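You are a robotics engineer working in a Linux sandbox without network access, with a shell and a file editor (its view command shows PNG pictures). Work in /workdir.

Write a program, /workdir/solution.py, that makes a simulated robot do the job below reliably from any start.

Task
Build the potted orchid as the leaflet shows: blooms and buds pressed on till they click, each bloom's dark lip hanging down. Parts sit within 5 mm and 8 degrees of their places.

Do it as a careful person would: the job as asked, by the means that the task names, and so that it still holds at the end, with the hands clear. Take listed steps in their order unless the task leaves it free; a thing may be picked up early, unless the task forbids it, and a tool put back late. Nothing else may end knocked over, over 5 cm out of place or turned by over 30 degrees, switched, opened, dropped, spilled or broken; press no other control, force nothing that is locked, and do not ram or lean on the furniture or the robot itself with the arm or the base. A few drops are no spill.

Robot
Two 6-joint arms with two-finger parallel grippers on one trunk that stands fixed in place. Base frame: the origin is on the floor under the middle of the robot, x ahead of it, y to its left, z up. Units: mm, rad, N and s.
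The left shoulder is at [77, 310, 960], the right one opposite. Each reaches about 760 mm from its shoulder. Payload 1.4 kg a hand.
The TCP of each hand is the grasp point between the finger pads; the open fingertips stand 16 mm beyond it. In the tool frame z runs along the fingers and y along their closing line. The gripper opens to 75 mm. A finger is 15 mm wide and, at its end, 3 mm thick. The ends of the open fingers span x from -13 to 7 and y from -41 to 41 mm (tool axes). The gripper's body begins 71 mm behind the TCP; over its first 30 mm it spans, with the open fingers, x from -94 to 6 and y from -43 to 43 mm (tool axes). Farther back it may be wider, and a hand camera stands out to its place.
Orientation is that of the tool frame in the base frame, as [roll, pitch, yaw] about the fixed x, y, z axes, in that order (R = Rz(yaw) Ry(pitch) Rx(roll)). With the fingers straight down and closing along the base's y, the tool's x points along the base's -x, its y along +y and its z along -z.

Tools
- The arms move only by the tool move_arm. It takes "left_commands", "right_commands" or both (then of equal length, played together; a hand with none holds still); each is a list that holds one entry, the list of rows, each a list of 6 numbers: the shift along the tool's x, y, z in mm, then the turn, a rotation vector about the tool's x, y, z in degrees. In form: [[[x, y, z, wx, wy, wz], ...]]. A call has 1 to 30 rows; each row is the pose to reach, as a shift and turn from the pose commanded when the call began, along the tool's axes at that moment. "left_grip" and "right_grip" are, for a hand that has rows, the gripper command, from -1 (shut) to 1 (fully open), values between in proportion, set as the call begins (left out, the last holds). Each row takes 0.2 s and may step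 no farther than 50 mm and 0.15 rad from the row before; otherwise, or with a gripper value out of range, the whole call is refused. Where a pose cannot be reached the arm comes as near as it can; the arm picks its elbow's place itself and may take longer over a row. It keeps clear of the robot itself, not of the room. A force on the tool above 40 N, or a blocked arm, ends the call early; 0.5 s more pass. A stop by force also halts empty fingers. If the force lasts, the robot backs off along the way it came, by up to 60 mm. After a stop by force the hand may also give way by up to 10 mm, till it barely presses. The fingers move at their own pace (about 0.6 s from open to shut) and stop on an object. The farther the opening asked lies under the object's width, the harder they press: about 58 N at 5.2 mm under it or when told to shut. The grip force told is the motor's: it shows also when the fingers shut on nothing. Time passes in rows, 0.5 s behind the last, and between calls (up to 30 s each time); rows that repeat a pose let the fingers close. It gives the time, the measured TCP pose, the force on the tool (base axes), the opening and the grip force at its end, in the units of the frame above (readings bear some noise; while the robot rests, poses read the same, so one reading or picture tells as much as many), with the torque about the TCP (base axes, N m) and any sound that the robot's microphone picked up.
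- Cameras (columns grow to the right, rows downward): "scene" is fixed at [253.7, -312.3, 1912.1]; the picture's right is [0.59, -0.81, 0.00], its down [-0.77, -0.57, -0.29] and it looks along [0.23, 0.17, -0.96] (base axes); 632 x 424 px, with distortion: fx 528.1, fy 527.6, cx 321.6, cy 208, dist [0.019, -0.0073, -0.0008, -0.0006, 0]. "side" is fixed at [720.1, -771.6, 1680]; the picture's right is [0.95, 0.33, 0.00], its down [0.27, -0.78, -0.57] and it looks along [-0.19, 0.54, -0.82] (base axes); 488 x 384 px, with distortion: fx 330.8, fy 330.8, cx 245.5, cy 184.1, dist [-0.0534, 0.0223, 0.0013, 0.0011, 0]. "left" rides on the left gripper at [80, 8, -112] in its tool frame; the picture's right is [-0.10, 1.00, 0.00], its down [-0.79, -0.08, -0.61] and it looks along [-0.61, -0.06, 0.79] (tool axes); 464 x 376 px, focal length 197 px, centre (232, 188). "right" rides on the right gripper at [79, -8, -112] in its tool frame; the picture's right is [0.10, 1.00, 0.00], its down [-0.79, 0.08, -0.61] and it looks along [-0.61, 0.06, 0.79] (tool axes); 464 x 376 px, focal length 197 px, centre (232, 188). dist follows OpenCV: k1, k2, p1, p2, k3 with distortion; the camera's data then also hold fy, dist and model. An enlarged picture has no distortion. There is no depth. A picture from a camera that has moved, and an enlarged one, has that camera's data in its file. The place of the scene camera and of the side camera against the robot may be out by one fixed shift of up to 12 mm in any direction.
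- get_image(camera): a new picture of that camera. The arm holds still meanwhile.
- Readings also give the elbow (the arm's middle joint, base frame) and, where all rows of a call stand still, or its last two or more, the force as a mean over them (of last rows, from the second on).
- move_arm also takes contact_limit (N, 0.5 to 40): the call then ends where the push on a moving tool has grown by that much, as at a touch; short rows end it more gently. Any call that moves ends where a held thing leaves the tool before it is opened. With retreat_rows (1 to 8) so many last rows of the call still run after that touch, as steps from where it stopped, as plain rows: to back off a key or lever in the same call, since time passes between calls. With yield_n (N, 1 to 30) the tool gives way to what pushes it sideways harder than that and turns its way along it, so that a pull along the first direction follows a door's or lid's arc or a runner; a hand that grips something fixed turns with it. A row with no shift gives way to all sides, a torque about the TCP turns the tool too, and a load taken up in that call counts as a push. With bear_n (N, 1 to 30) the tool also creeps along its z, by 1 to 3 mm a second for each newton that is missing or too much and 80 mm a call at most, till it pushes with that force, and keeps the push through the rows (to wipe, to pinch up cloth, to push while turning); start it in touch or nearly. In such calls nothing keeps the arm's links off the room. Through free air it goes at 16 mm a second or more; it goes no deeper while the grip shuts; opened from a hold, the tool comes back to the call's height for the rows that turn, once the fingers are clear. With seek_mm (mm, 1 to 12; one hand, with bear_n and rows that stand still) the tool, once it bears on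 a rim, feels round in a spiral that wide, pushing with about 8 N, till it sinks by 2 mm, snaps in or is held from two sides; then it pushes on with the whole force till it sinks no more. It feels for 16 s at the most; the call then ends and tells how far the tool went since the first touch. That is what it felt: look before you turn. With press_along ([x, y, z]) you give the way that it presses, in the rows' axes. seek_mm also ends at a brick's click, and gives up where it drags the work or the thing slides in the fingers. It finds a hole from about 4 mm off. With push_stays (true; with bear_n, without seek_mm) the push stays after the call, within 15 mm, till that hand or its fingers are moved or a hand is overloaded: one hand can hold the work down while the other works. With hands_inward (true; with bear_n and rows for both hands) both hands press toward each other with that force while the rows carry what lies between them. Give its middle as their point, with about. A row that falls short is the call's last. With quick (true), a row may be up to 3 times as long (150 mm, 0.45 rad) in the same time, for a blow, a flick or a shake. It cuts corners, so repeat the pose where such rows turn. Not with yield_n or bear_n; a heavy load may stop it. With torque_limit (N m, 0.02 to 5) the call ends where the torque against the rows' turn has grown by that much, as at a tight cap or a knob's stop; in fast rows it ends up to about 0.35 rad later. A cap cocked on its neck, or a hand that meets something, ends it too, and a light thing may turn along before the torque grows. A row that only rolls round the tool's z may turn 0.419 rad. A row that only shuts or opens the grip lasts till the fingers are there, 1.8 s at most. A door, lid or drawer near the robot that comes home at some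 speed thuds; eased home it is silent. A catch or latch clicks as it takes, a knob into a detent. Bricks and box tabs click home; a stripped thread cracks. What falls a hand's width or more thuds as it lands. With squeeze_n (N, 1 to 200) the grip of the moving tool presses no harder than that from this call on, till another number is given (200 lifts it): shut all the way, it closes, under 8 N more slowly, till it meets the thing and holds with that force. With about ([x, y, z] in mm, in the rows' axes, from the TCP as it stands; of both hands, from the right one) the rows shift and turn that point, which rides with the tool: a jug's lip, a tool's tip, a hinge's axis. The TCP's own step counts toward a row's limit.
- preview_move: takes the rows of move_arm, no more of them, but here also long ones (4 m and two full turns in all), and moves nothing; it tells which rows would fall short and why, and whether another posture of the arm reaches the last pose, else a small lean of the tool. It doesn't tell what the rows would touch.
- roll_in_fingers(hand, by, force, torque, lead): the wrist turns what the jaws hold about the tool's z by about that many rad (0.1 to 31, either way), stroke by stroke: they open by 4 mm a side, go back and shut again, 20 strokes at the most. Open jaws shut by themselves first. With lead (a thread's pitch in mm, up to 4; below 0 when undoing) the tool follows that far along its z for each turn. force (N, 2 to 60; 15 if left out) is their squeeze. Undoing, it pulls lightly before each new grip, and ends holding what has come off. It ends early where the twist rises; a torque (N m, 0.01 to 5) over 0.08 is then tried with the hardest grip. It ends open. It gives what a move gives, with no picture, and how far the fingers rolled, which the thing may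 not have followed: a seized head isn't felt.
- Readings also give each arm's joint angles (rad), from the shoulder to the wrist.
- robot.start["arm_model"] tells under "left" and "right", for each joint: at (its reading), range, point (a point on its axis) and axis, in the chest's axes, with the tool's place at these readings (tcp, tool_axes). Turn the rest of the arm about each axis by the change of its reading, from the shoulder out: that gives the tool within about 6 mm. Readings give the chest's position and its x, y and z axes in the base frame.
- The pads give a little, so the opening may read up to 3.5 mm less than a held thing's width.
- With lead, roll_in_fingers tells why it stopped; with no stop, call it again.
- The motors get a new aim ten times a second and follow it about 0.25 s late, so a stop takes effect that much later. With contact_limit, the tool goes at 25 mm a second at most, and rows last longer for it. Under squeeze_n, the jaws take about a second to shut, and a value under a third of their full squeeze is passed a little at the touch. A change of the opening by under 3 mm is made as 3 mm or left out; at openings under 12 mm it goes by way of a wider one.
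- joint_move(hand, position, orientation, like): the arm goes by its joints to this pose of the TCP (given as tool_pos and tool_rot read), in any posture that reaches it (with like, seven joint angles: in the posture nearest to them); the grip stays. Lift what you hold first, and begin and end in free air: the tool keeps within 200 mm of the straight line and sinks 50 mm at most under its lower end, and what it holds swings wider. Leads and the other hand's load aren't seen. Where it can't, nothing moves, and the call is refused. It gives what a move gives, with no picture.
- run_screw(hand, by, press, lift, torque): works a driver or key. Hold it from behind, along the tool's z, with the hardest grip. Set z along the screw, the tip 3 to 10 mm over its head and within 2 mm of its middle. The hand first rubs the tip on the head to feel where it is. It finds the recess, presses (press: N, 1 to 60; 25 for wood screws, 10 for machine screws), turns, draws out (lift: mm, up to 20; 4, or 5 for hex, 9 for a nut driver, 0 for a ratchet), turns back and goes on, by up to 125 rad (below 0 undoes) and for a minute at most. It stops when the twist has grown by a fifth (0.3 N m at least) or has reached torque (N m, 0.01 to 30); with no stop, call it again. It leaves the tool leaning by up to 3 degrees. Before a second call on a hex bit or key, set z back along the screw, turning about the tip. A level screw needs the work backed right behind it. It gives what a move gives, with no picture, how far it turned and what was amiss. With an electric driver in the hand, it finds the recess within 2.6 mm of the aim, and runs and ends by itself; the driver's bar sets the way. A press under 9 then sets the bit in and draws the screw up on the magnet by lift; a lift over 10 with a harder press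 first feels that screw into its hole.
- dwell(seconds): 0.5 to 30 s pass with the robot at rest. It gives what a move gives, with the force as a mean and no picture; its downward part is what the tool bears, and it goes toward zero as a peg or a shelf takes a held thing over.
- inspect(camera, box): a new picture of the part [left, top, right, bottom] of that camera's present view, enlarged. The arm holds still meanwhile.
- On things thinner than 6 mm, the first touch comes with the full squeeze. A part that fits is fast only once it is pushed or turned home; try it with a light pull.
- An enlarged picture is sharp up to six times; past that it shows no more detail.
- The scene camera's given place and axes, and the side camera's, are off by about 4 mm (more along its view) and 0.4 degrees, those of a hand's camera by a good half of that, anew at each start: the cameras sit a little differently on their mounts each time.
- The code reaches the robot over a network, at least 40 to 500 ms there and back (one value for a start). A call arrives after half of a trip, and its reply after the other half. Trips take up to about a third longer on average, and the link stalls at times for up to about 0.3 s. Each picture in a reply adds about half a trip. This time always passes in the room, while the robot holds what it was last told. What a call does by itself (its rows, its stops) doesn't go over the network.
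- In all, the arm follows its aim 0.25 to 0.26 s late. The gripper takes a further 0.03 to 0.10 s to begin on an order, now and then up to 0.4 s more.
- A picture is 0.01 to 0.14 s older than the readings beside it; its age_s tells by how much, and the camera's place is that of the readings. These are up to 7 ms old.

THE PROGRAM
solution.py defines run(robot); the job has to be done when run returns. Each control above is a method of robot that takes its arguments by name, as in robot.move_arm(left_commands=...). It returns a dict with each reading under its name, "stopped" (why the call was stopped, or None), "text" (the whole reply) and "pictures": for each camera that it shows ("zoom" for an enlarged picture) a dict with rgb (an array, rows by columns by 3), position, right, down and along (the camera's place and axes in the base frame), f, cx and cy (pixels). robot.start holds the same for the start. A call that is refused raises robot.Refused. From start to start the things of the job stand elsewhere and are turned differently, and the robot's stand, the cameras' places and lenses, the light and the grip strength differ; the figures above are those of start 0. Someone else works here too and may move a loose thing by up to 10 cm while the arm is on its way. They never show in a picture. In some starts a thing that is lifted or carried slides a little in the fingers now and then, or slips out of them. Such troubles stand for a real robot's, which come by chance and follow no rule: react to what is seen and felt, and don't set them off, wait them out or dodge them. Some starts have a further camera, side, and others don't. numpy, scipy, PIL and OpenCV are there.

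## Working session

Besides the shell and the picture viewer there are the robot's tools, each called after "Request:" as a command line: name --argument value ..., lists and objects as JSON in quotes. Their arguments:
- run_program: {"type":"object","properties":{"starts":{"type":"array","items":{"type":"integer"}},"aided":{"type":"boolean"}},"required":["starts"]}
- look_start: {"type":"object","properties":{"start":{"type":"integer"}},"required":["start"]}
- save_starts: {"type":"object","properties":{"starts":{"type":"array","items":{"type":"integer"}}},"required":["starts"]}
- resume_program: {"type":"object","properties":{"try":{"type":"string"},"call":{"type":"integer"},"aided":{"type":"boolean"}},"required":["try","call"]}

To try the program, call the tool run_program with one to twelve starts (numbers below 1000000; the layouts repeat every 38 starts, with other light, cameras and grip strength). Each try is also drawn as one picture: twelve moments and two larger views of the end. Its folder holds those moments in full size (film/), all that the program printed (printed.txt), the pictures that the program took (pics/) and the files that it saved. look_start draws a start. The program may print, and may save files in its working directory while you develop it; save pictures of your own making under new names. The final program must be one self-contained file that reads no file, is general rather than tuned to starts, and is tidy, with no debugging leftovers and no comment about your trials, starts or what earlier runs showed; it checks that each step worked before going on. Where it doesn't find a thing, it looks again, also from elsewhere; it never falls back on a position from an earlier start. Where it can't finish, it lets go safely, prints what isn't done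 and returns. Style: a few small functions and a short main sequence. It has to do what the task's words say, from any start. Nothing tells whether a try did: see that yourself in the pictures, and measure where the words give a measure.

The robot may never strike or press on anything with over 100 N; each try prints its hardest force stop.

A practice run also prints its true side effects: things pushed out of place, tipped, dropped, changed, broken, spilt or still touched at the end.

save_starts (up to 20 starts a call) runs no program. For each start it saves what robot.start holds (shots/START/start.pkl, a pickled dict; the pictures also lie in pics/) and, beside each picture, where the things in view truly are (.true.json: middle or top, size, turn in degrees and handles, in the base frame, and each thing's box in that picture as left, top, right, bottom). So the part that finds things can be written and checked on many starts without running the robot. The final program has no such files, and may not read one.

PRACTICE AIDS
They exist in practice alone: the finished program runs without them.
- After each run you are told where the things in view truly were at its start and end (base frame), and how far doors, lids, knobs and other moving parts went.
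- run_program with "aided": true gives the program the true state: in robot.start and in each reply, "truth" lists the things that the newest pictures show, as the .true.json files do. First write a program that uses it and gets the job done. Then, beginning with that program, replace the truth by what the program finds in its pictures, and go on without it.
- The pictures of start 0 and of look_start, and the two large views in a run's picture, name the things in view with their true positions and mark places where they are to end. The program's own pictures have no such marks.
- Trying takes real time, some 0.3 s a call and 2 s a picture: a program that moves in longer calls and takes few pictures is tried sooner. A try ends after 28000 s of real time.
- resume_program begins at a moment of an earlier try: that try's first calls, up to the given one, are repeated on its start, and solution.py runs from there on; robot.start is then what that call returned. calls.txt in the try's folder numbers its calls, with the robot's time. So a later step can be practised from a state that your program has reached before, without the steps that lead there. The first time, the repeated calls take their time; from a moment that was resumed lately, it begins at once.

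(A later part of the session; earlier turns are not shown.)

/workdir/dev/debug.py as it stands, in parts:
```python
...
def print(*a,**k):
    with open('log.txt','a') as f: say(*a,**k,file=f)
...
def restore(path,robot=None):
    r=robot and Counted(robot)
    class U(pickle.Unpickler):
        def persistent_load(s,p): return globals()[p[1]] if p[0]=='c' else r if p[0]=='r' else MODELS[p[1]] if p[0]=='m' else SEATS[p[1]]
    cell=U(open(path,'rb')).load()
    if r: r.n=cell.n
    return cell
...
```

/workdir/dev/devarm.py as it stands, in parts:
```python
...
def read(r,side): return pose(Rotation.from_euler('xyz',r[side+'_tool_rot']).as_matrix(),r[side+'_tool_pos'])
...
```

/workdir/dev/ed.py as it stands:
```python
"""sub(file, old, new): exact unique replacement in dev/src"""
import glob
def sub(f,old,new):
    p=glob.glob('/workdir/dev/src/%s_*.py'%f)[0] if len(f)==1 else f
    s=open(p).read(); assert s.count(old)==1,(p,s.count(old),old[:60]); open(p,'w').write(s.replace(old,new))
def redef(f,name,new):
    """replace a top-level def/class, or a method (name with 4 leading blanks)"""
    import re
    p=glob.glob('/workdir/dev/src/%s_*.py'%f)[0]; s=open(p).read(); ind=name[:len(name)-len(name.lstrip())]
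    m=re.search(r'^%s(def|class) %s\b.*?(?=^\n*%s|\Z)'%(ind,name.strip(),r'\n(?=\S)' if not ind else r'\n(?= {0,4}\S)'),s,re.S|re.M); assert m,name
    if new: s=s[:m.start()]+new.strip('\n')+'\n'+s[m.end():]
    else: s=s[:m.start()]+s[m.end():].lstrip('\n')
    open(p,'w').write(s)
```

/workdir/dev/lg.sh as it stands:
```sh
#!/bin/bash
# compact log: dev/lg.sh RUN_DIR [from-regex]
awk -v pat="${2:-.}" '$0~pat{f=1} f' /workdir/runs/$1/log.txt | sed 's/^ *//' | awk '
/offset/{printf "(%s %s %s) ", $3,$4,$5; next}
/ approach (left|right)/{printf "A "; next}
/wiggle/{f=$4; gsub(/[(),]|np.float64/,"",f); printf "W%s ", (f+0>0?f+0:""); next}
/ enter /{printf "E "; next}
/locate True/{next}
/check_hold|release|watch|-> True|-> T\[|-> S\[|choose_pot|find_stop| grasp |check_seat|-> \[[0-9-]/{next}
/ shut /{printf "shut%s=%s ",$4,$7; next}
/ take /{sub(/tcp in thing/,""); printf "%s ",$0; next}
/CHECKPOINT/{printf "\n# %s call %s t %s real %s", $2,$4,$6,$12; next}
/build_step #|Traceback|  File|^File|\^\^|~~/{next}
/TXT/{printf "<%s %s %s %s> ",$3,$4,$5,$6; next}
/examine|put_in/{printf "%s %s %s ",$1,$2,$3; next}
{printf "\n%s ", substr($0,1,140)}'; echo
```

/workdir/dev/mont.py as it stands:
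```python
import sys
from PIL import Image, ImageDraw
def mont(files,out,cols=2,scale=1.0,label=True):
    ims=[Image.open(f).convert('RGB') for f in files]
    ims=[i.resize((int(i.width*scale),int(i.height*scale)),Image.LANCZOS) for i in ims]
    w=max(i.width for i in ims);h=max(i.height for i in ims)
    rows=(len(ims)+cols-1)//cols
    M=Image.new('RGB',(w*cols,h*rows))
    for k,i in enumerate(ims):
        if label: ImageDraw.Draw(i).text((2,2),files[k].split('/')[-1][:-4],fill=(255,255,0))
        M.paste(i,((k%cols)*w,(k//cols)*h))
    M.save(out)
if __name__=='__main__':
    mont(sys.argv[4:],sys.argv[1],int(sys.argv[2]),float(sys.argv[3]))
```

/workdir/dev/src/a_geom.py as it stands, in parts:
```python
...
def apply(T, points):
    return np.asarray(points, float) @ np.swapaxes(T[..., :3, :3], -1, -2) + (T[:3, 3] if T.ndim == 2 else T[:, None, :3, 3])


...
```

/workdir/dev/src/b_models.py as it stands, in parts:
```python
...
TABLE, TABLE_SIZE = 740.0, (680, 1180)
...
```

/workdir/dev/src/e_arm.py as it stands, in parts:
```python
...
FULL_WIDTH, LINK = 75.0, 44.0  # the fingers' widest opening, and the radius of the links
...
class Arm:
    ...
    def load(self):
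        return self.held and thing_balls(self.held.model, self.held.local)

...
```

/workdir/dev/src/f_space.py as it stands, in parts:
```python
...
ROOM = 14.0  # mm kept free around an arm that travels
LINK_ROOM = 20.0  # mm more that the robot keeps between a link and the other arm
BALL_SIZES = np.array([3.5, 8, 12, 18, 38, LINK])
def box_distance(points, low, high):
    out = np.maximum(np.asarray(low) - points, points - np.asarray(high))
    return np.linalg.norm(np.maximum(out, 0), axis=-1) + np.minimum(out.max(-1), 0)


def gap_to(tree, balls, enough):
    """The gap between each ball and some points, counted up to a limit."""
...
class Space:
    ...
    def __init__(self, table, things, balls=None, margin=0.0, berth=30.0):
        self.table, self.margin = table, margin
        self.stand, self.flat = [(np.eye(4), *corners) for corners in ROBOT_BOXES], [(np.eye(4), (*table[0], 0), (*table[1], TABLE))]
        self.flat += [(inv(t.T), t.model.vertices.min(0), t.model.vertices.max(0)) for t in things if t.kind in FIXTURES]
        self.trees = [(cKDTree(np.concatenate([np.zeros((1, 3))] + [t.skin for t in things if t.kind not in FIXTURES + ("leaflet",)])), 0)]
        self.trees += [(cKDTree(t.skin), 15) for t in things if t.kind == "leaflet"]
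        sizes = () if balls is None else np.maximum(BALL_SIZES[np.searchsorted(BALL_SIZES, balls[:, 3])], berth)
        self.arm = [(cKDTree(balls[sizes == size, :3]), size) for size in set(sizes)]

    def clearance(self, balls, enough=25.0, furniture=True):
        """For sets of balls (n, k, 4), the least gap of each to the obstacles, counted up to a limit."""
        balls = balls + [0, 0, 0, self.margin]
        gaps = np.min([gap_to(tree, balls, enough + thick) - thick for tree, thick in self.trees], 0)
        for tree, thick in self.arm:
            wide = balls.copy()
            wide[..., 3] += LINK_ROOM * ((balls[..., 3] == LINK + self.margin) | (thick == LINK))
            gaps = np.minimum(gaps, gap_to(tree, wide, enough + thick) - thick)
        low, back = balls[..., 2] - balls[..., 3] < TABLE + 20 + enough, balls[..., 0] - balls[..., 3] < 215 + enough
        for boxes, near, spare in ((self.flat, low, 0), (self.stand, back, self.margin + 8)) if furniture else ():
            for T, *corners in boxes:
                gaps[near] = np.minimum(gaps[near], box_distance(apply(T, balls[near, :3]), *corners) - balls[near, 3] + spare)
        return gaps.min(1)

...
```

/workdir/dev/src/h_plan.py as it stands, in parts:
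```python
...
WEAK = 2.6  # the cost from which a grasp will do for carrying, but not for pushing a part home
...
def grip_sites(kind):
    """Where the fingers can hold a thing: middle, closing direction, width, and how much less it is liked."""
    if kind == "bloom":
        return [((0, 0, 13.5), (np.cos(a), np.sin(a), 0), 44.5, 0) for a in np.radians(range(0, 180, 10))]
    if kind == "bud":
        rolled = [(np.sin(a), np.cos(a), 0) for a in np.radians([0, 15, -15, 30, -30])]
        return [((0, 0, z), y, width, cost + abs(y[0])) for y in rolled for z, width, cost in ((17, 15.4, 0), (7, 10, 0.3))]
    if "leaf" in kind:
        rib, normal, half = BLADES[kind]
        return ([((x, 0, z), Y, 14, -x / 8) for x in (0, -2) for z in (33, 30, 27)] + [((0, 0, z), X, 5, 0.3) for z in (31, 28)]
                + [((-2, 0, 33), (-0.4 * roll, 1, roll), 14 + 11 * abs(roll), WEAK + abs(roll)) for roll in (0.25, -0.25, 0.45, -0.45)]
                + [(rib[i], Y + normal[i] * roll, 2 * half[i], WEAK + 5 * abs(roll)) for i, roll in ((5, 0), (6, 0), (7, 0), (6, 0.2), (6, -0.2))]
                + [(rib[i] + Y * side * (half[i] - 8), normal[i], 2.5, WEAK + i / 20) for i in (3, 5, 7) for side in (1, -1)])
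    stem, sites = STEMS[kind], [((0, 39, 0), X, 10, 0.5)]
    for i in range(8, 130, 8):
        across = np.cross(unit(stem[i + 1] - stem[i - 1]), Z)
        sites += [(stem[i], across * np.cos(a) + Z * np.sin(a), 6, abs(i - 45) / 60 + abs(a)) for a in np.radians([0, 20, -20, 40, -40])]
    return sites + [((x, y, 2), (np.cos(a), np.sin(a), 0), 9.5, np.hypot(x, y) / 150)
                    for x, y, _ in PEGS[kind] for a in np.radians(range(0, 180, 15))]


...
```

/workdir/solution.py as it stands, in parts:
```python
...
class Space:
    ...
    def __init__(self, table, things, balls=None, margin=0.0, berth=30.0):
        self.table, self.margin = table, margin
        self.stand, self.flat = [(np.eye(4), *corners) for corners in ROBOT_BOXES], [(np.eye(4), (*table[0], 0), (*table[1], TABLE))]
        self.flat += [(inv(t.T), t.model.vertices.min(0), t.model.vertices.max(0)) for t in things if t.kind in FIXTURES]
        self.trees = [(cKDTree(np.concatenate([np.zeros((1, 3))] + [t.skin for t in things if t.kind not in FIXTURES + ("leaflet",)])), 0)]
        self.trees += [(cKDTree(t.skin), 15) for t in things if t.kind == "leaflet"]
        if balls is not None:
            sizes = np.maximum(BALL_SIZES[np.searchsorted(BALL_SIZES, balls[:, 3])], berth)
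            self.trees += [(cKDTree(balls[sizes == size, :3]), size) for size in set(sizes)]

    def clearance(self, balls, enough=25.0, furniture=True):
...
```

View /tmp/m.png

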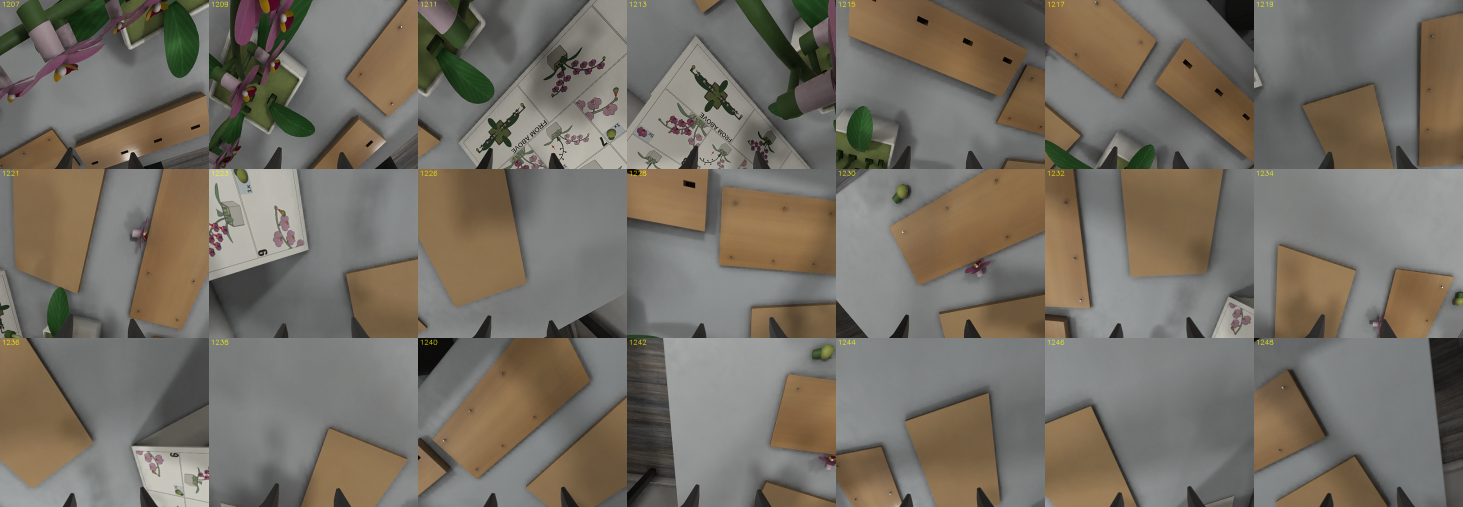

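```bash
cd /workdir && python - <<'EOF'
import sys; sys.path.insert(0,'/workdir/dev')
from ed import *
redef('f','    clearance','''
    def clearance(self, balls, enough=25.0, furniture=True):
        """For sets of balls (n, k, 4), the least gap of each to the obstacles, counted up to a limit."""
        links, balls = balls[..., 3:] == LINK, balls + [0, 0, 0, self.margin]
        wide = balls + [0, 0, 0, LINK_ROOM]
        guarded = np.where(links, wide, balls)
        gaps = np.min([gap_to(tree, wide if thick == LINK else guarded, enough + thick) - thick for tree, thick in self.trees], 0)
        low, back = balls[..., 2] - balls[..., 3] < TABLE + 20 + enough, balls[..., 0] - balls[..., 3] < 215 + enough
        for boxes, near, spare in ((self.flat, low, 0), (self.stand, back, self.margin + 8)) if furniture else ():
            for T, *corners in boxes:
                gaps[near] = np.minimum(gaps[near], box_distance(apply(T, balls[near, :3]), *corners) - balls[near, 3] + spare)
        return gaps.min(1)
''')
sub('f','''        sizes = () if balls is None else np.maximum(BALL_SIZES[np.searchsorted(BALL_SIZES, balls[:, 3])], berth)
        self.arm = [(cKDTree(balls[sizes == size, :3]), size) for size in set(sizes)]
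''','''        if balls is not None:
            sizes = np.maximum(BALL_SIZES[np.searchsorted(BALL_SIZES, balls[:, 3])], berth)
            self.trees += [(cKDTree(balls[sizes == size, :3]), size) for size in set(sizes)]
''')
sub('f','LINK_ROOM = 20.0  # mm more that the robot keeps between a link and the other arm','LINK_ROOM = 17.0  # mm more kept between a link and the things or the other arm')
sub('h','normal[i], 2.5, WEAK + i / 20)','normal[i], 6, WEAK + i / 20)')
EOF
dev/lg.sh 038_start2 'c_build_step11' | head -40 | cut -c1-1500
```

```text
# c_build_step11 call 857 t 1690 real 2372
[857|1690] move_aside bud@[279 428 747] S[383. 227. 753.] [857|1690] examine left A E shut25=14.6 [870|1728] take left bud  [ 9.7 -0.2 21.2] z [-0.86 -0.   -0.5 ] y [ 0. -1. -0.] tilt 22 
[872|1730] lay_down left T[383. 227. 753.] E [880|1755] examine right A E shut25=14.3 [894|1791] take right bud  [ 8.2  2.6 24.2] z [-0.56 -0.15 -0.81] y [-0.26  0.97  0.  ] tilt 46 [896|1793] put_in right (4.8 23.4 1.4deg) A (5.3 10.9 0.4deg) A (1.4 10.5 0.2deg) W (6.4 9.4 16.2deg) <right hand out of> (6.7 11.5 11.3deg) <right hand out of> 
[916|1829] TROUBLE the right arm fell short: out of reach 
build_step: the right arm fell short: out of reach 
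[916|1829] free_hands 
[917|1829] find_spare_place right 
[917|1829] lay_down right T[ 405. -286.  753.] <right hand out of> 
[918|1835] TROUBLE the right arm fell short: out of reach 
[918|1835] search 
[943|1863] move_aside bud@[ 277 -175  747] S[328.   7. 762.] [943|1863] examine right A E shut25=14.6 [955|1897] take right bud  [11.4  0.7 16.4] z [-1. -0.  0.] y [-0.  1.  0.] tilt 10 
[957|1900] lay_down right T[328.   7. 762.] E [964|1914] examine right 
[968|1927] move_aside bud@[326  -4 773] S[ 604. -231.  756.] [968|1927] examine right A E shut25=14.3 [978|1956] take right bud  [ 8.5 -0.4 25. ] z [-0.5  -0.   -0.87] y [ 0.  1. -0.] tilt 49 
[980|1958] locate False bud 0.00 [ 0.  0.  0. -0.  0. -0.] 
[981|1960] TROUBLE a bud isn't in the hand 
build_step: a bud isn't in the hand 
[981|1960] free_hands 
[981|1960] search 
[1003|1980] move_aside bud@[ 269 -120  747] S[339. -91. 762.] [1003|1980] examine right A E shut25=13.8 [1016|2023] take right bud  [15.   0.1 13.9] z [-0.98 -0.01  0.21] y [-0.01  1.    0.01] tilt 23 
[1018|2026] lay_down right T[339. -91. 762.] E [1025|2040] examine left A E shut25=14.6 [1039|2072] take left bud  [ 6.9  0.3 19.5] z [-0.74 -0.   -0.67] y [-0.    1.   -0.01] tilt 32 [1041|2075] put_in left (6.4 26.3 2.8deg) A (0.1 10.1 1.3deg) W (3.0 9.1 0.5deg) A (6.4 1.8 0.7deg) A (6.3 2.1 1.6deg) A (6.4 2.1 1.8deg) A (6.4 2.1 2.0deg) A (6.3 1.8 1.9deg) A (6.5 2.0 2.0deg) A (5.0 1.9 2.9deg) A (6.4 2.7 5.6deg) A (4.6 1.6 3.3deg) A (4.7 3.3 1.4deg) A (4.4 4.1 0.5deg) A (7.1 3.9 8.5deg) A (6.6 2.2 2.9deg) A (6.7 2.2 2.3deg) A (6.7 1.9 2.9deg) A (6.8 2.1 2.6deg) A (6.9 2.0 3.1deg) A (6.8 2.1 2.8deg) A (6.6 2.0 2.4deg) A (6.8 2.1 3.1deg) A (6.8 1.7 3.6deg) A (6.7 1.7 2.5deg) A (6.7 1.7 3.1deg) A (6.6 2.1 3.4deg) A (6.7 2.2 2.7deg) A (6.7 1.9 3.0deg) A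 (6.7 2.3 3.0deg) A (6.7 1.9 2.9deg) 
[1194|2288] TROUBLE the bud doesn't go in 
build_step: the bud doesn't go in 
[1194|2288] free_hands 
[1195|2288] find_spare_place left 
[1195|2288] lay_down left T[495. 362. 745.] E 
[1200|2302] search [1222|2326] examine left A E shut25=14.3 [1233|2350] take left bud  [ 9.4 -0.2 24.2] z [-0.74  0.   -0.67] y [0. 1. 0.] tilt 32 [1235|2352] put_in left (6.6 49.5 5.6deg) A (5.6 7.8 1.1deg) A (1.2 9.4 1.8deg) W (2.0 7.6 1.2deg) W (1.4 0.0 4.3deg) 
[1255|2392] pinch #11 bud bud@[480 194 983] 
[1255|2392] TROUBLE no hand gets to pinch the bud 
[1255|2392] ease_off [left,right] #11 bud T[487.   8. 778.] (0.4 1.4 6.3deg) 
[1262|2400] pinch #11 bud bud@[479 193 981] 0 A E <heard: snap  > shut34=33.2 
[1272|2422] -> [left] cpu 0.5 (0.3 0.1 6.4deg) 
# c_build_step12 call 1273 t 2423 real 3289[1273|2422] examine right A E shut45=8.1 [1287|2456] take right short spike  [157.7 186.7  12.5] z [ 0.21  0.01 -0.98] y [ 0.   -1.   -0.01] tilt 13 [1289|2458] put_in right (13.6 49.5 2.8deg) A (5.2 35.4 1.2deg) A (2.6 40.8 1.4deg) A (3.9 37.9 1.3deg) A (2.5 39.7 0.7deg) A (2.8 40.6 0.8deg) A (1.2 37.9 0.7deg) W (4.6 33.6 1.1deg) A (1.9 36.6 0.6deg) A (5.8 40.4 1.1deg) A (2.0 41.4 0.4deg) W (3.9 34.2 1.6deg) A (4.4 38.4 0.5deg) A (0.8 40.6 0.2deg) W (2.5 34.6 1.4deg) A (2.0 39.1 1.0deg) W (8.0 35.6 2.1deg) A (0.8 40.8 0.8deg) A (2.3 40.4 0.4deg) W (0.8 34.3 0.9deg) W4 (18.9 43.2 6.9deg) A (3.9 47.1 1.7deg) A (5.6 50.3 2.6deg) A (5.7 52.3 3.1deg) A (5.0 52.8 2.9deg) A (9.0 50.6 2.5deg) A (7.6 53.2 3.1deg) A (9.5 54.6 3.5deg) A (9.9 56.1 4.1deg) A (9.0 56.6 3.8deg) A (10.3 57.9 4.3deg) 
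[1424|2667] TROUBLE the short spike doesn't go in 
build_step: the short spike doesn't go in 
[1424|2667] free_hands 
[1425|2667] locate False short spike 0.03 [-0.  0.  0. -0.  0. -0.] <heard: thud  > 
[1426|2669] TROUBLE a short spike isn't in the hand 
[1426|2669] search [1449|2695] examine right A E shut45=4.3 [1459|2730] take right short spike  [ 35.9 133.7  -9.3] z [-0.53 -0.22  0.82] y [-0.75  0.57 -0.34] tilt 34 
[1461|2732] hand_over right S[486. -18. 778.] 
```

```bash
cd /workdir && awk '/\[1041\|/{f=1} f' runs/038_start2/log.txt | head -48 | cut -c1-190; python dev/mont.py /tmp/m.png 2 0.9 $(ls runs/038_start2/f10[5-7]*.jpg | head -6)
```

```text
  [1041|2075] locate True bud 0.73 [-1.8 -0.1  0.5  0.8  2.2  0.2]
 [1041|2075] put_in left #11 bud
  [1042|2081] watch right 0.1 False
   [1043|2088] -> True cpu 0.8
  [1045|2088] locate True tall spike 0.83 [-0.1 -2.3  0.   0.1 -0.   0.8] bud 0.78 [-0.3 -0.4 -2.8 -1.4 -2.5 -0.1]
  [1045|2088]    offset 6.4 26.3 2.8deg [  4.4   4.6  26.3   1.5  -3.  119.2]
  [1048|2094] approach left  miss [ 0.8 -1.1  0.1] 0.2deg F [-8.3, 0.9, -3.0]
  [1050|2094] locate True tall spike 0.33 [-0.6 -0.9  0.3  0.3 -0.7 -0.4] bud 0.26 [ 0.1  0.3 -0.6  0.1 -0.8 -0. ]
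  [1050|2094]    offset 0.1 10.1 1.3deg [  0.1  -0.   10.1   1.5   0.6 120.2]
  [1051|2100] wiggle left (0,) miss [ 0.8 -1.7  2.7] 0.3deg F [-8.5, 0.8, -3.3]
  [1053|2100] locate True tall spike 0.82 [-0.6 -0.1 -0.2 -0.  -1.9 -0.3] bud 0.78 [-0.5 -0.6 -0.3 -0.9  1.3  0. ]
  [1053|2100]    offset 3.0 9.1 0.5deg [  2.4   1.8   9.1  -0.1   0.6 120.5]
  [1056|2106] approach left  miss [4.  1.3 3.1] 1.2deg F [-7.2, 2.1, -1.6]
  [1058|2106] locate True tall spike 0.90 [ 0.9 -0.9  0.2  0.1  1.6  0.1] bud 0.71 [ 0.3  0.4  0.3  0.9 -0.2  0.1]
  [1058|2106]    offset 6.4 1.8 0.7deg [ -3.    5.6   1.8   0.   -0.9 119.7]
  [1061|2113] approach left  miss [4.5 2.7 3.4] 1.3deg F [-7.4, 3.2, -0.7]
  [1063|2113] locate True tall spike 0.90 [ 0.3 -0.2 -0.1 -0.1  1.5  0.3] bud 0.74 [ 0.1  0.  -0.1  0.1 -0.3  0.2]
  [1063|2113]    offset 6.3 2.1 1.6deg [ -3.    5.6   2.1   0.   -2.  119.6]
  [1066|2119] approach left  miss [5.8 2.4 3.6] 2.0deg F [-7.1, 3.3, 0.2]
  [1068|2119] locate True tall spike 0.31 [ 0.5 -0.1  0.2  0.3  0.3  0.2] bud 0.47 [ 0.1  0.1 -0.3  0.2 -0.4 -0. ]
  [1068|2119]    offset 6.4 2.1 1.8deg [ -3.1   5.6   2.1   1.6  -1.4 119.3]
  [1071|2127] approach left  miss [6.4 2.1 4.1] 2.1deg F [-6.7, 4.0, -0.4]
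  [1073|2127] locate True tall spike 0.92 [0.3 0.1 0.  0.3 0.4 0.1] bud 0.72 [ 0.1 -0.1 -0.2  0.1 -0.5  0.2]
  [1073|2127]    offset 6.4 2.1 2.0deg [ -2.9   5.7   2.1   1.6  -1.8 119.5]
  [1076|2133] approach left  miss [6.2 2.5 3.9] 1.9deg F [-6.9, 4.1, 0.0]
  [1078|2133] locate True tall spike 0.89 [-0.1 -0.2  0.2  0.2  0.4  0.2] bud 0.70 [ 0.1 -0.  -0.1  0.1 -0.4  0.1]
  [1078|2133]    offset 6.3 1.8 1.9deg [ -2.7   5.7   1.8   1.4  -1.8 119.6]
  [1081|2140] approach left  miss [7.6 1.6 4.7] 2.1deg F [-5.2, 4.2, -0.2]
  [1083|2140] locate True tall spike 0.91 [ 0.2 -0.   0.1  0.3 -0.2 -0.1] bud 0.73 [ 0.2  0.   0.2 -0.3 -0.2 -0.2]
  [1083|2140]    offset 6.5 2.0 2.0deg [ -2.9   5.8   2.    1.6  -1.9 119.4]
  [1086|2146] approach left  miss [5.4 1.9 4.5] 1.7deg F [-7.2, 5.1, 0.3]
  [1088|2146] locate True tall spike 0.33 [ 0.1 -0.2 -0.   0.2  0.7 -0.1] bud 0.38 [-1.4  0.2 -0.2  0.1  3.9  0.1]
  [1088|2146]    offset 5.0 1.9 2.9deg [ -2.6   4.3   1.9  -3.4   0.8 119.9]
  [1091|2153] approach left  miss [4.7 1.4 3.1] 1.5deg F [-7.0, 0.3, 0.2]
  [1093|2153] locate True tall spike 0.82 [ 0.4  0.3 -0.2 -0.1  1.3  0.2] bud 0.70 [ 1.6 -0.2  0.3 -0.  -4.6 -0. ]
  [1093|2153]    offset 6.4 2.7 5.6deg [ -2.2   6.    2.7   4.6  -4.9 119.4]
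  [1096|2160] approach left  miss [6.7 1.3 4.3] 2.3deg F [-6.1, 0.2, -0.6]
  [1098|2160] locate True tall spike 0.91 [ 1.  -0.3 -0.1  0.1  0.7 -0. ] bud 0.73 [-1.6  0.   0.2  0.1  4.8  0. ]
  [1098|2160]    offset 4.6 1.6 3.3deg [ -1.9   4.2   1.6  -3.9   0.8 119.5]
  [1101|2167] approach left  miss [6.8 0.8 4.7] 2.1deg F [-6.6, 0.7, -0.7]
  [1103|2167] locate True tall spike 0.32 [-0.2  0.5 -0.2 -0.1  0.3 -0.1] bud 0.37 [-0.3  0.2 -0.4  0.5  0.6 -0.2]
  [1103|2167]    offset 4.7 3.3 1.4deg [ -1.4   4.5   3.3   1.   -1.3 119.6]
  [1106|2174] approach left  miss [ 5.  -0.5  5.1] 1.6deg F [-6.7, 0.1, -0.9]
  [1108|2174] locate True tall spike 0.32 [ 0.5  1.1 -0.2 -0.   0.6 -0.2] bud 0.38 [-0.2  0.5 -0.1  1.2  0.7 -0.1]
  [1108|2174]    offset 4.4 4.1 0.5deg [ -1.2   4.2   4.1   0.5  -0.3 120. ]
  [1111|2182] approach left  miss [4.6 1.1 3.1] 1.5deg F [-6.7, 0.5, -1.0]
  [1113|2182] locate True tall spike 0.85 [ 0.1 -0.6 -0.1 -0.2  1.  -0.2] bud 0.70 [ 2.4 -0.6 -0.1 -0.7 -7.3  0.4]
  [1113|2182]    offset 7.1 3.9 8.5deg [ -2.6   6.6   3.9   7.3  -7.2 120.5]
```

View /tmp/m.png

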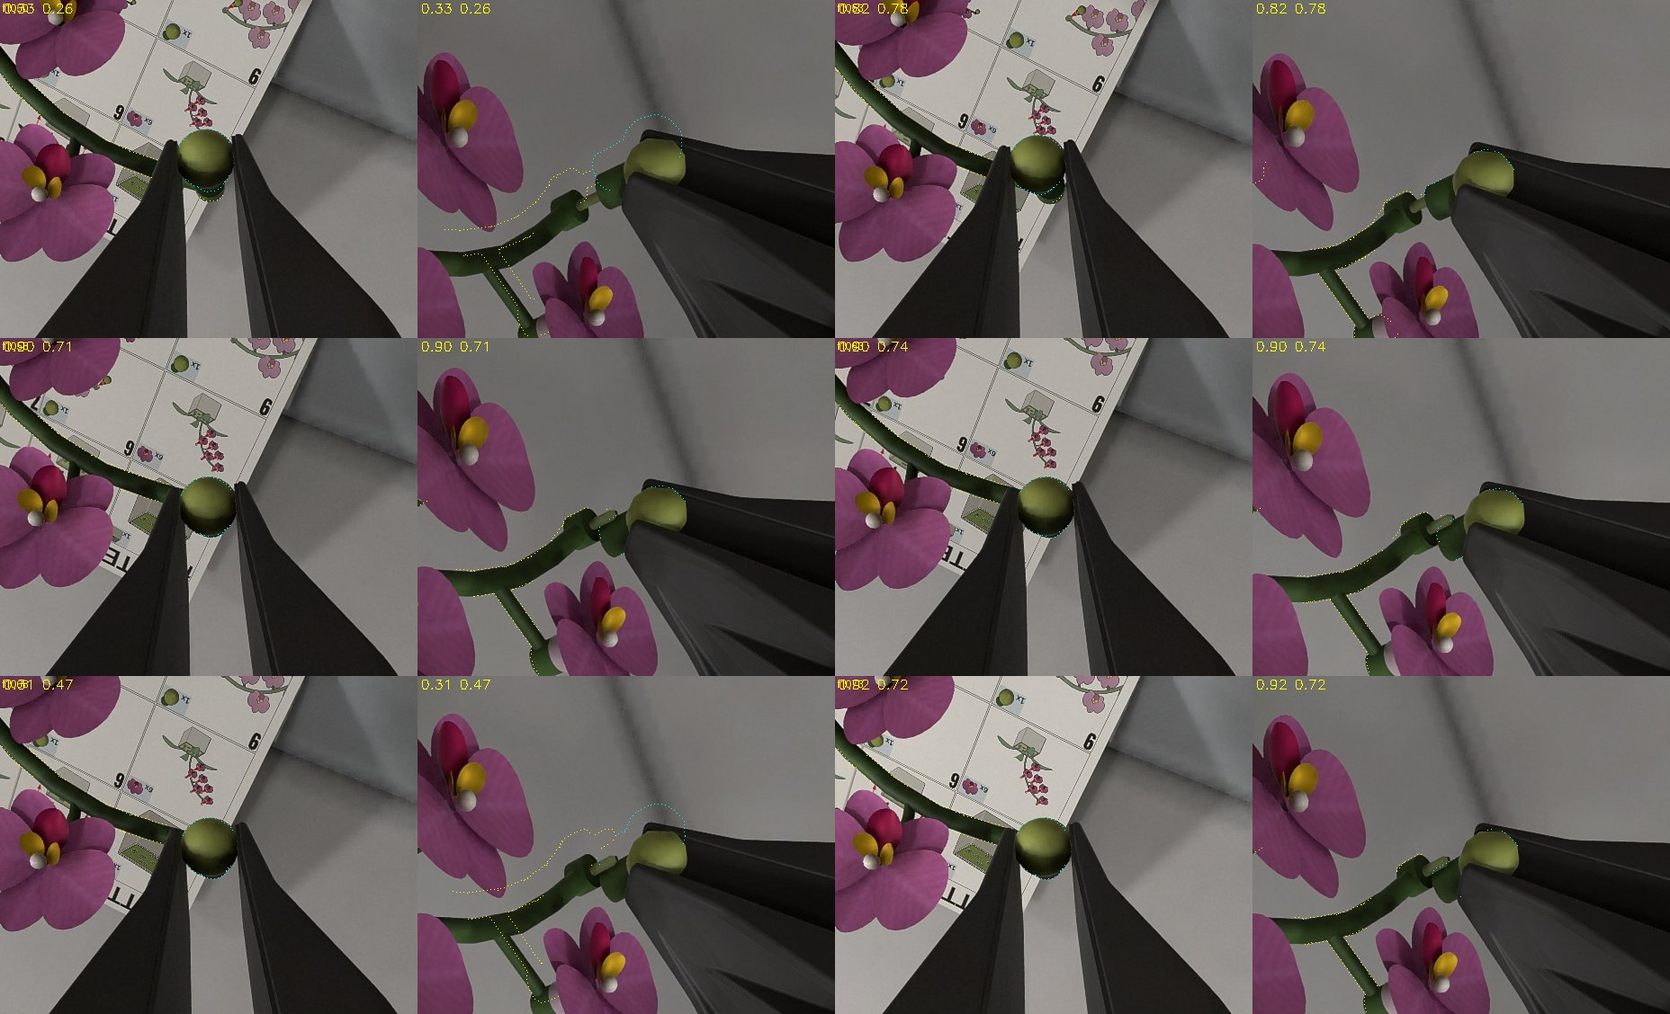

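```bash
cd /workdir && cat > /tmp/t13.py <<'EOF'
exec(open('/workdir/dev/common.py').read())
run,ck,a,b=sys.argv[1],sys.argv[2],int(sys.argv[3]),int(sys.argv[4])
cell=restore(f'/workdir/runs/{run}/{ck}.pkl'); tr=pickle.load(open(f'/workdir/runs/{run}/trace.pkl','rb'))
np.set_printoptions(precision=3)
for row in tr:
    if a<=row[0]<=b: print(row[0],row[1],len(row[2]),'read',row[3],'cmd-read',((row[2][-1]-row[3])*1000).round(),row[5])
for arm in cell.arms: print(arm.offsets)
print(arm.nominal.range.T)
EOF
OMP_NUM_THREADS=1 python /tmp/t13.py 038_start2 c_build_step11 1042 1072
```

```text
1042 left 20 read [0.065 0.024 1.971 0.369 1.175 0.346] cmd-read [ -8.  16.  15. -17. -13.  13.] [0.4, -1.3, 4.8]
1043 right 27 read [ 0.636  0.065  2.072 -0.367  1.184  0.422] cmd-read [  5.  21. -22. -29. -13.  10.] [-5.9, -4.3, -1.2]
1046 left 8 read [0.053 0.113 1.883 0.42  1.16  0.348] cmd-read [  6.  18. -30.  21.   9.  11.] [-6.8, 0.5, -4.7]
1047 left 7 read [0.053 0.118 1.874 0.422 1.154 0.346] cmd-read [  5.  15. -28.  23.  10.  13.] [-8.5, 0.4, -3.4]
1048 left 7 read [0.056 0.118 1.869 0.427 1.159 0.351] cmd-read [  1.  13. -23.  20.   5.   9.] [-8.3, 0.9, -3.0]
1051 left 20 read [0.055 0.151 1.817 0.456 1.141 0.327] cmd-read [  1.  14. -16. -16.  11. -11.] [-8.5, 0.8, -3.3]
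1054 left 8 read [0.046 0.137 1.827 0.452 1.147 0.313] cmd-read [  7.  19. -18.  13.   1.  14.] [-9.2, 1.3, -2.9]
1055 left 7 read [0.041 0.137 1.84  0.429 1.135 0.315] cmd-read [ 15.  23. -25.  30.   8.  14.] [-8.2, 3.3, -1.5]
1056 left 7 read [0.048 0.141 1.832 0.429 1.144 0.315] cmd-read [ 14.  22. -20.  40.   2.  15.] [-7.2, 2.1, -1.6]
1059 left 8 read [0.052 0.107 1.876 0.411 1.162 0.333] cmd-read [ 16.  30. -23.  39.  -5.  12.] [-6.7, 3.3, -1.8]
1060 left 7 read [0.053 0.114 1.869 0.406 1.162 0.329] cmd-read [ 18.  29. -16.  43. -11.  15.] [-7.1, 4.2, -0.1]
1061 left 7 read [0.051 0.114 1.871 0.404 1.159 0.33 ] cmd-read [ 21.  29. -14.  45.  -8.  15.] [-7.4, 3.2, -0.7]
1064 left 8 read [0.057 0.094 1.896 0.395 1.181 0.352] cmd-read [ 21.  29. -11.  46. -13.  15.] [-7.2, 4.1, -0.9]
1065 left 7 read [0.057 0.092 1.898 0.393 1.179 0.352] cmd-read [ 24.  31.  -9.  48. -11.  16.] [-7.3, 4.5, 0.2]
1066 left 7 read [0.057 0.09  1.906 0.377 1.181 0.354] cmd-read [ 24.  35. -15.  64. -12.  15.] [-7.1, 3.3, 0.2]
1069 left 8 read [0.058 0.081 1.918 0.373 1.182 0.358] cmd-read [ 20.  35. -12.  60. -19.  11.] [-5.6, 4.2, -0.2]
1070 left 7 read [0.055 0.083 1.915 0.375 1.176 0.356] cmd-read [ 22.  32. -10.  58. -13.  11.] [-8.6, 4.6, -0.2]
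1071 left 7 read [0.056 0.083 1.916 0.375 1.176 0.349] cmd-read [ 22.  33.  -8.  58. -13.  16.] [-6.7, 4.0, -0.4]
[ 0.031  0.005  0.005 -0.045 -0.006  0.012]
[-0.053  0.015  0.009  0.049 -0.032 -0.002]
[[-2.583 -1.536  0.035 -1.536  0.035 -2.059]
 [ 3.019  2.059  3.054  1.536  3.107  2.059]]
```

```bash
cd /workdir && dev/lg.sh 038_start5 'c_build_step00' | awk '/c_build_step04/{exit} {print}' | cut -c1-1800; dev/lg.sh 038_start11 'c_build_step18' | head -20 | cut -c1-1500; dev/lg.sh 038_start9 'c_build_step18' | head -8 | cut -c1-1500
```

```text
# c_build_step00 call 91 t 208 real 254[91|207] examine left <left hand out of> 
[96|253] TROUBLE the left arm fell short: out of reach 
build_step: the left arm fell short: out of reach 
[96|253] free_hands 
[96|253] search 
[107|261] move_aside long leaf@[329 113 768] S[ 385. -420.  740.] [107|261] examine right A E shut35=12.9 [120|298] take right long leaf  [-1.6  1.8 34.3] z [-0.    0.01 -1.  ] y [-0.01 -1.   -0.01] tilt 3 
[122|300] lay_down right T[ 385. -420.  740.] E [127|313] examine right A E shut35=12.9 [139|337] take right long leaf  [-9.5  0.1 38. ] z [ 0.95  0.   -0.3 ] y [-0.  1.  0.] tilt 54 [141|339] put_in right (3.7 41.2 2.2deg) A (1.2 24.3 1.1deg) W (0.0 18.0 1.3deg) W4 (2.3 2.2 4.1deg) W2 (8.8 -11.5 7.4deg) A (1.9 31.7 2.4deg) A (1.7 26.0 1.1deg) A (1.7 27.5 1.5deg) W (3.1 17.2 2.9deg) W4 (6.4 8.5 1.2deg) A (1.5 30.0 1.4deg) W (1.7 17.0 1.7deg) W4 (7.0 9.8 1.6deg) A (1.7 32.7 1.7deg) A (0.5 26.4 1.2deg) W (1.8 17.4 2.1deg) W4 (2.0 14.4 1.0deg) W2 (3.4 13.5 2.3deg) W2 (7.1 14.3 2.0deg) A (1.1 28.3 0.7deg) W (2.9 16.9 2.0deg) W4 (4.2 8.6 5.2deg) W2 (2.0 9.4 2.1deg) <right hand out of> (3.1 8.1 1.4deg) 
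[229|474] TROUBLE the right arm fell short: out of reach 
build_step: the right arm fell short: out of reach 
[229|474] free_hands 
[230|474] find_spare_place right 
[230|474] lay_down right T[ 632. -299.  740.] E 
[235|496] search [247|509] examine right A E shut35=13.3 [257|537] take right long leaf  [-8.5  1.5 35.7] z [ 0.86  0.01 -0.5 ] y [-0.01  1.   -0.  ] tilt 41 [259|539] put_in right (2.5 41.3 4.7deg) A (3.6 27.0 4.2deg) A (0.9 22.9 3.1deg) W (2.6 19.8 2.5deg) W4 (2.3 18.3 3.7deg) W8 (3.3 20.6 0.6deg) A (3.8 29.2 0.7deg) A (0.6 26.7 1.5deg) W (1.6 18.5 2.7deg) W4 (1.5 19.7 0.5deg) W8 (1.4 20.1 2.1deg) W12 (1.3 20.4 1.4deg) W12 (0.4 20.8 0.9deg) A (1.7 28.4 1.9deg) A (1.9 25.8 3.0deg) W (2.6 21.2 0.6deg) W4 (2.4 20.9 2.0deg) W8 (1.7 20.4 1.0deg) W12 (2.2 19.9 1.0deg) W12 (2.3 19.8 2.7deg) A (2.1 29.1 2.2deg) W (5.7 20.9 2.4deg) A (2.0 28.4 0.5deg) W (2.6 20.7 1.2deg) W4 (2.9 20.7 1.0deg) W8 (3.0 20.9 0.8deg) A (1.5 30.4 1.2deg) W (4.3 19.8 1.8deg) A (2.2 28.8 1.7deg) W (3.1 20.7 2.4deg) W4 (2.9 20.2 0.9deg) 
[371|708] TROUBLE the long leaf doesn't go in 
build_step: the long leaf doesn't go in 
[371|708] free_hands 
[372|708] find_spare_place right 
[372|708] lay_down right T[ 632. -343.  740.] E 
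[377|728] search [388|741] examine right A E shut35=13.3 [400|773] take right long leaf  [-7.3 -0.  34.5] z [ 0.95 -0.   -0.31] y [0. 1. 0.] tilt 54 [402|775] put_in right (2.1 39.8 3.9deg) A (1.9 25.8 4.4deg) A (0.6 24.8 1.1deg) W (4.5 11.6 3.2deg) W2 (3.8 -5.1 1.6deg) (0.5 -4.2 3.0deg) 
# c_build_step01 call 427 t 814 real 1064
[427|813] move_aside long leaf@[328 -22 768] S[ 423. -230.  740.] [427|813] examine right A E shut35=38.5 [440|845] take right long leaf  [48.2 -0.7 58.9] z [ 0.4   0.   -0.92] y [-0.  1.  0.] tilt 21 
[442|847] lay_down right T[ 423. -230.  740.] E [447|858] examine right A E shut35=12.9 [457|877] take right long leaf  [-2.7 -1.1 38.6] z [ 0.11 -0.   -0.99] y [-0.01 -1.    0.  ] tilt 12 [459|880] put_in right (5.1 43.3 1.6deg) A (0.5 29.3 0.9deg) W (1.7 22.8 0.8deg) W (2.7 23.1 1.0deg) W (4.2 23.0 1.0deg) A (0.7 26.5 0.9deg) W (0.7 19.4 1.0deg) W4 (0.9 7.0 1.0deg) W2 (0.5 1.6 0.1deg) (0.3 0.2 2.4deg) 
# c_build_step02 call 495 t 938 real 1225[495|937] examine left A E shut35=32.9 [508|973] take left short leaf  [34.2  1.2 55.9] z [-0.31 -0.   -0.95] y [-0.01  1.    0.  ] tilt 22 
[510|976] hand_over left S[492. -78. 793.] 
[510|976] find_meeting left S[492. -78. 793.] 
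[510|976] -> [T[447. 136. 830.],20] cpu 0.2 A E shut35=12.9 [522|1000] take right short leaf  [-10.2  -0.6  37. ] z [ 0.95  0.01 -0.31] y [-0.01  1.    0.  ] tilt 47 
[525|1003] hand_over right S[492. -78. 793.] 
[525|1003] find_meeting right S[492. -78. 793.] 
[525|1003] TROUBLE the hands can't pass a short leaf on 
build_step: the hands can't pass a short leaf on 
[525|1003] free_hands 
[526|1003] find_spare_place right 
[526|1003] lay_down right T[ 355. -447.  742.] E 
[532|1028] search [543|1040] examine right A E shut35=12.9 [554|1069] take right short leaf  [-9.4 -0.9 38.4] z [ 0.95 -0.   -0.31] y [ 0.  1. -0.] tilt 45 
[556|1071] hand_over right S[492. -78. 793.] 
[556|1071] find_meeting right S[492. -78. 793.] 
[556|1071] TROUBLE the hands can't pass a short leaf on 
build_step: the hands can't pass a short leaf on 
[556|1071] free_hands 
[557|1071] find_spare_place right 
[557|1071] lay_down right T[ 386. -439.  742.] E 
[562|1088] search [572|1094] examine right A E shut35=13.3 [582|1116] take right short leaf  [-10.    0.5  37.5] z [ 0.95 -0.   -0.3 ] y [0. 1. 0.] tilt 46 
[584|1119] hand_over right S[492. -78. 793.] 
[584|1119] find_meeting right S[492. -78. 793.] 
[584|1119] TROUBLE the hands can't pass a short leaf on 
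build_step: the hands can't pass a short leaf on 
[584|1119] free_hands 
[585|1119] find_spare_place right 
[585|1119] lay_down right T[ 388. -430.  742.] E 
[590|1139] search [600|1145] examine right A E shut35=12.9 [610|1168] take right short leaf  [-9.1  2.4 38.2] z [ 0.95  0.   -0.3 ] y [-0.  1.  0.] tilt 46 
[612|1171] hand_over right S[492. -78. 793.] 
[612|1171] find_meeting right S[492. -78. 793.] 
[612|1171] TROUBLE the hands can't pass a short leaf on 
build_step: the hands can't pass a short leaf on 
# c_build_step03 call 612 t 1171 real 1523
[612|1171] free_hands 
[613|1171] find_spare_place right 
[613|1171] lay_down right T[ 402. -438.  742.] E 
[618|1186] search 
[628|1191] move_aside short leaf@[ 424 -477  749] S[ 430. -385.  742.] [628|1191] examine right A E shut35=13.3 [640|1220] take right short leaf  [-8.5  0.3 38. ] z [ 0.87  0.   -0.5 ] y [-0.  1.  0.] tilt 32 
[642|1223] lay_down right T[ 430. -385.  742.] E [647|1232] examine right A E shut35=12.9 [657|1250] take right short leaf  [-5.2 -0.4 40.3] z [-0. -0. -1.] y [-0. -1.  0.] tilt 27 [659|1253] put_in right (2.7 42.6 0.6deg) A (0.6 27.6 0.4deg) W (0.1 17.1 1.0deg) W4 (0.7 1.7 1.3deg) (0.2 1.0 2.0deg) 

# c_build_step18 call 1501 t 3786 real 4309
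[1501|3786] move_aside bud@[ 448 -380  747] S[392.  76. 762.] [1501|3786] examine right A E shut25=14.3 [1512|3825] take right bud  [ 6.7 -1.  24.8] z [-0.4  -0.01 -0.92] y [-0.    1.   -0.01] tilt 56 
[1514|3828] lay_down right T[392.  76. 762.] 
[1519|3851] locate False bud 0.39 [ 0.  0.  0. -0.  0. -0.] 
[1520|3853] TROUBLE a bud isn't in the hand 
build_step: a bud isn't in the hand 
[1520|3853] free_hands 
[1520|3853] search 
[1542|3877] sweep bud [1552|3921] examine left A E shut25=14.3 [1562|3947] take left bud  [ 9.9 -1.3 26.2] z [-0.39 -0.   -0.92] y [-0.01  1.   -0.  ] tilt 55 [1564|3950] put_in left (6.5 27.4 1.5deg) A (2.4 12.8 5.3deg) A (4.1 11.0 19.1deg) A (7.2 11.8 26.7deg) A (0.7 13.0 2.5deg) W (0.9 6.5 0.9deg) W (1.5 4.4 2.1deg) W (1.2 3.7 1.5deg) 
[1597|4020] pinch #18 bud bud@[ 457 -209  967] <right hand out of> 
[1599|4026] TROUBLE the right arm fell short: out of reach 
[1599|4026] ease_off [left,right] #18 bud T[484. -56. 780.] (1.2 3.7 1.5deg) <heard: thud  > 
[1606|4036] locate False short spike 0.87 [-0.2  0.9 -1.  -0.6 -3.9 -1.6] bud 0.05 [-5.2 -2.   8.2 -3.1  2.5 -1.6] 
[1609|4049] locate False short spike 0.94 [ 1.3  0.5  1.2 -1.4 -0.6  0.3] bud 0.00 [ 1.1 -1.  -1.7  0.2  1.5  0.3] 
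[1612|4054] locate False short spike 0.85 [-0.4  0.3  0.7  0.8  0.4 -0.2] bud 0.03 [-0.6 -0.1  2.3 -0.1 -0.9 -0.2] 
[1614|4059] locate False short spike 0.84 [-0.5 -1.6 -0.2 -0.   0.5  0.5] bud 0.07 [ 1.   1.9 -1.8  0.5 -0.2  0.5] 
[1614|4059] ->  cpu 2.3 
[1614|4059] TROUBLE the bud isn't in its seat 
build_step: the bud isn't in its seat 

# c_build_step18 call 1445 t 2884 real 3538
[1445|2884] move_aside bud@[ 239 -426  747] S[399. -39. 745.] [1445|2884] examine right A E shut25=14.2 [1456|2910] take right bud  [ 9.2  1.4 23. ] z [-0.78 -0.21 -0.59] y [-0.26  0.97 -0.  ] tilt 29 
[1458|2913] lay_down right T[399. -39. 745.] E [1463|2929] examine left A E shut25=14.5 [1477|2964] take left bud  [ 8.3 -3.7 23.3] z [-0.56  0.15 -0.81] y [ 0.26  0.97 -0.  ] tilt 44 
[1479|2967] hand_over left S[ 477. -307.  967.] 
[1479|2967] find_meeting left S[ 477. -307.  967.] 
[1479|2967] TROUBLE the hands can't pass a bud on 
build_step: the hands can't pass a bud on 
```

```bash
cd /workdir && awk '/\[259\|/{f=1} f' runs/038_start5/log.txt | head -75 | grep -v "locate" | cut -c1-150;  python dev/mont.py /tmp/m.png 2 0.9 $(ls runs/038_start5/f0{29,30}*.jpg | head -4)
```

```text
 [259|539] put_in right #0 long leaf
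  [260|545] watch left 0.6 False
   [261|552] -> True cpu 0.3
  [263|552]    offset 2.5 41.3 4.7deg [ 2.   1.4 41.3  1.2 -2.8 -3.6]
  [265|557] approach right  miss [-0.7 -0.2 -0.7] 0.2deg F [1.4, -1.3, 2.7]
  [267|557]    offset 3.6 27.0 4.2deg [-3.6 -0.2 27.  -1.7  3.4 -2. ]
  [268|560] approach right  miss [-0.1  0.2 -0.2] 0.5deg F [0.4, -1.4, 2.0]
  [270|560]    offset 0.9 22.9 3.1deg [ 0.4 -0.8 22.9  0.3 -3.   0.7]
  [271|565] wiggle right (0,) miss [-1.2  0.9  1.6] 0.8deg F [7.0, -1.1, -2.5]
  [273|565]    offset 2.6 19.8 2.5deg [ 0.3  2.5 19.8  0.5  2.4 -0.4]
  [275|572] wiggle right (4.0,) miss [-1.8 -0.1  3.5] 0.8deg F [0.1, 0.6, -0.2]
  [277|572]    offset 2.3 18.3 3.7deg [ 1.8  1.4 18.3  1.  -3.4  1.3]
  [279|578] wiggle right (8.0,) miss [-1.8  2.5  4. ] 1.1deg F [1.3, -0.1, -0.3]
  [281|578]    offset 3.3 20.6 0.6deg [ 2.   2.7 20.6  0.4  0.4  0.3]
  [282|581] approach right  miss [0.3 0.6 0.2] 0.2deg F [0.1, -2.1, 2.5]
  [284|581]    offset 3.8 29.2 0.7deg [ 3.7  0.9 29.2 -0.1  0.6  0.4]
  [286|586] approach right  miss [0.5 0.3 0.1] 0.2deg F [-0.5, -0.9, 3.1]
  [288|586]    offset 0.6 26.7 1.5deg [ 0.5  0.2 26.7  0.6 -1.3  0.4]
  [289|591] wiggle right (0,) miss [-0.3  1.2  4. ] 1.2deg F [3.4, -2.6, 4.6]
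  [291|591]    offset 1.6 18.5 2.7deg [-0.2  1.6 18.5  1.6 -2.1 -0.1]
  [293|597] wiggle right (4.0,) miss [-1.3  0.4  4.7] 0.4deg F [-6.7, -0.1, 0.1]
  [295|597]    offset 1.5 19.7 0.5deg [ 0.   1.5 19.7  0.2  0.4 -0.3]
  [297|603] wiggle right (8.0,) miss [-0.3 -1.8  4. ] 1.6deg F [-1.1, 0.4, -0.6]
  [299|603]    offset 1.4 20.1 2.1deg [ 0.8  1.2 20.1  0.6 -2.   0.4]
  [301|609] wiggle right (12.0,) miss [-1.3  1.3  4.2] 0.4deg F [4.1, -0.6, 0.0]
  [303|609]    offset 1.3 20.4 1.4deg [-0.   1.3 20.4 -0.3  1.2 -0.6]
  [305|616] wiggle right (12,) miss [ 0.9 -1.2  4. ] 1.1deg F [-1.5, -0.9, 0.4]
  [307|616]    offset 0.4 20.8 0.9deg [ 0.2 -0.3 20.8  0.5 -0.8  0. ]
  [308|618] approach right  miss [-0.3  0.2 -0.1] 0.1deg F [-1.4, -2.0, 3.1]
  [310|618]    offset 1.7 28.4 1.9deg [ 1.2  1.2 28.4 -0.9  1.6  0.6]
  [311|621] approach right  miss [0.4 0.1 1.6] 0.1deg F [0.3, -1.6, 3.5]
  [313|621]    offset 1.9 25.8 3.0deg [-1.9  0.  25.8  1.3 -2.7 -0.2]
  [314|626] wiggle right (0,) miss [-2.  -0.3  2.3] 1.0deg F [5.8, -1.8, -1.4]
  [316|626]    offset 2.6 21.2 0.6deg [-1.1  2.4 21.2  0.3  0.5 -0.2]
  [318|633] wiggle right (4.0,) miss [ 2.5 -1.1  3.9] 0.6deg F [0.7, -0.2, -0.5]
  [320|633]    offset 2.4 20.9 2.0deg [ 0.3 -2.4 20.9  0.1 -1.4  1.4]
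  [322|639] wiggle right (8.0,) miss [1.6 1.8 3.9] 0.9deg F [-3.6, 0.1, -0.7]
  [324|639]    offset 1.7 20.4 1.0deg [ 0.5 -1.7 20.4 -0.4 -0.6  0.7]
  [326|645] wiggle right (12.0,) miss [1.1 0.8 4. ] 1.5deg F [5.2, -0.4, 0.7]
  [328|645]    offset 2.2 19.9 1.0deg [-1.1 -1.9 19.9 -0.8 -0.4 -0.5]
  [330|652] wiggle right (12,) miss [ 2.3 -1.6  3.9] 1.1deg F [-5.6, 0.2, 0.5]
  [332|652]    offset 2.3 19.8 2.7deg [ 0.2 -2.3 19.8  0.1 -2.4  1.3]
  [335|659] approach right  miss [-0.2  0.7 -0.4] 0.2deg F [-0.7, -1.5, 2.0]
  [337|659]    offset 2.1 29.1 2.2deg [ 2.   0.4 29.1 -0.7  2.  -0.6]
  [338|664] wiggle right (0,) miss [3.  3.1 5. ] 1.2deg F [-5.8, -0.9, 3.3]
  [340|664]    offset 5.7 20.9 2.4deg [ 3.8 -4.2 20.9 -0.4 -2.1  1. ]
  [341|667] approach right  miss [ 0.1  0.6 -0.2] 0.3deg F [1.6, -1.9, 3.3]
  [343|667]    offset 2.0 28.4 0.5deg [ 1.2  1.6 28.4 -0.3  0.3 -0.3]
  [344|672] wiggle right (0,) miss [-0.9  1.4  3.8] 0.5deg F [-0.6, 0.2, 5.9]
  [346|672]    offset 2.6 20.7 1.2deg [ 0.7  2.5 20.7 -0.2 -1.1  0.5]
```

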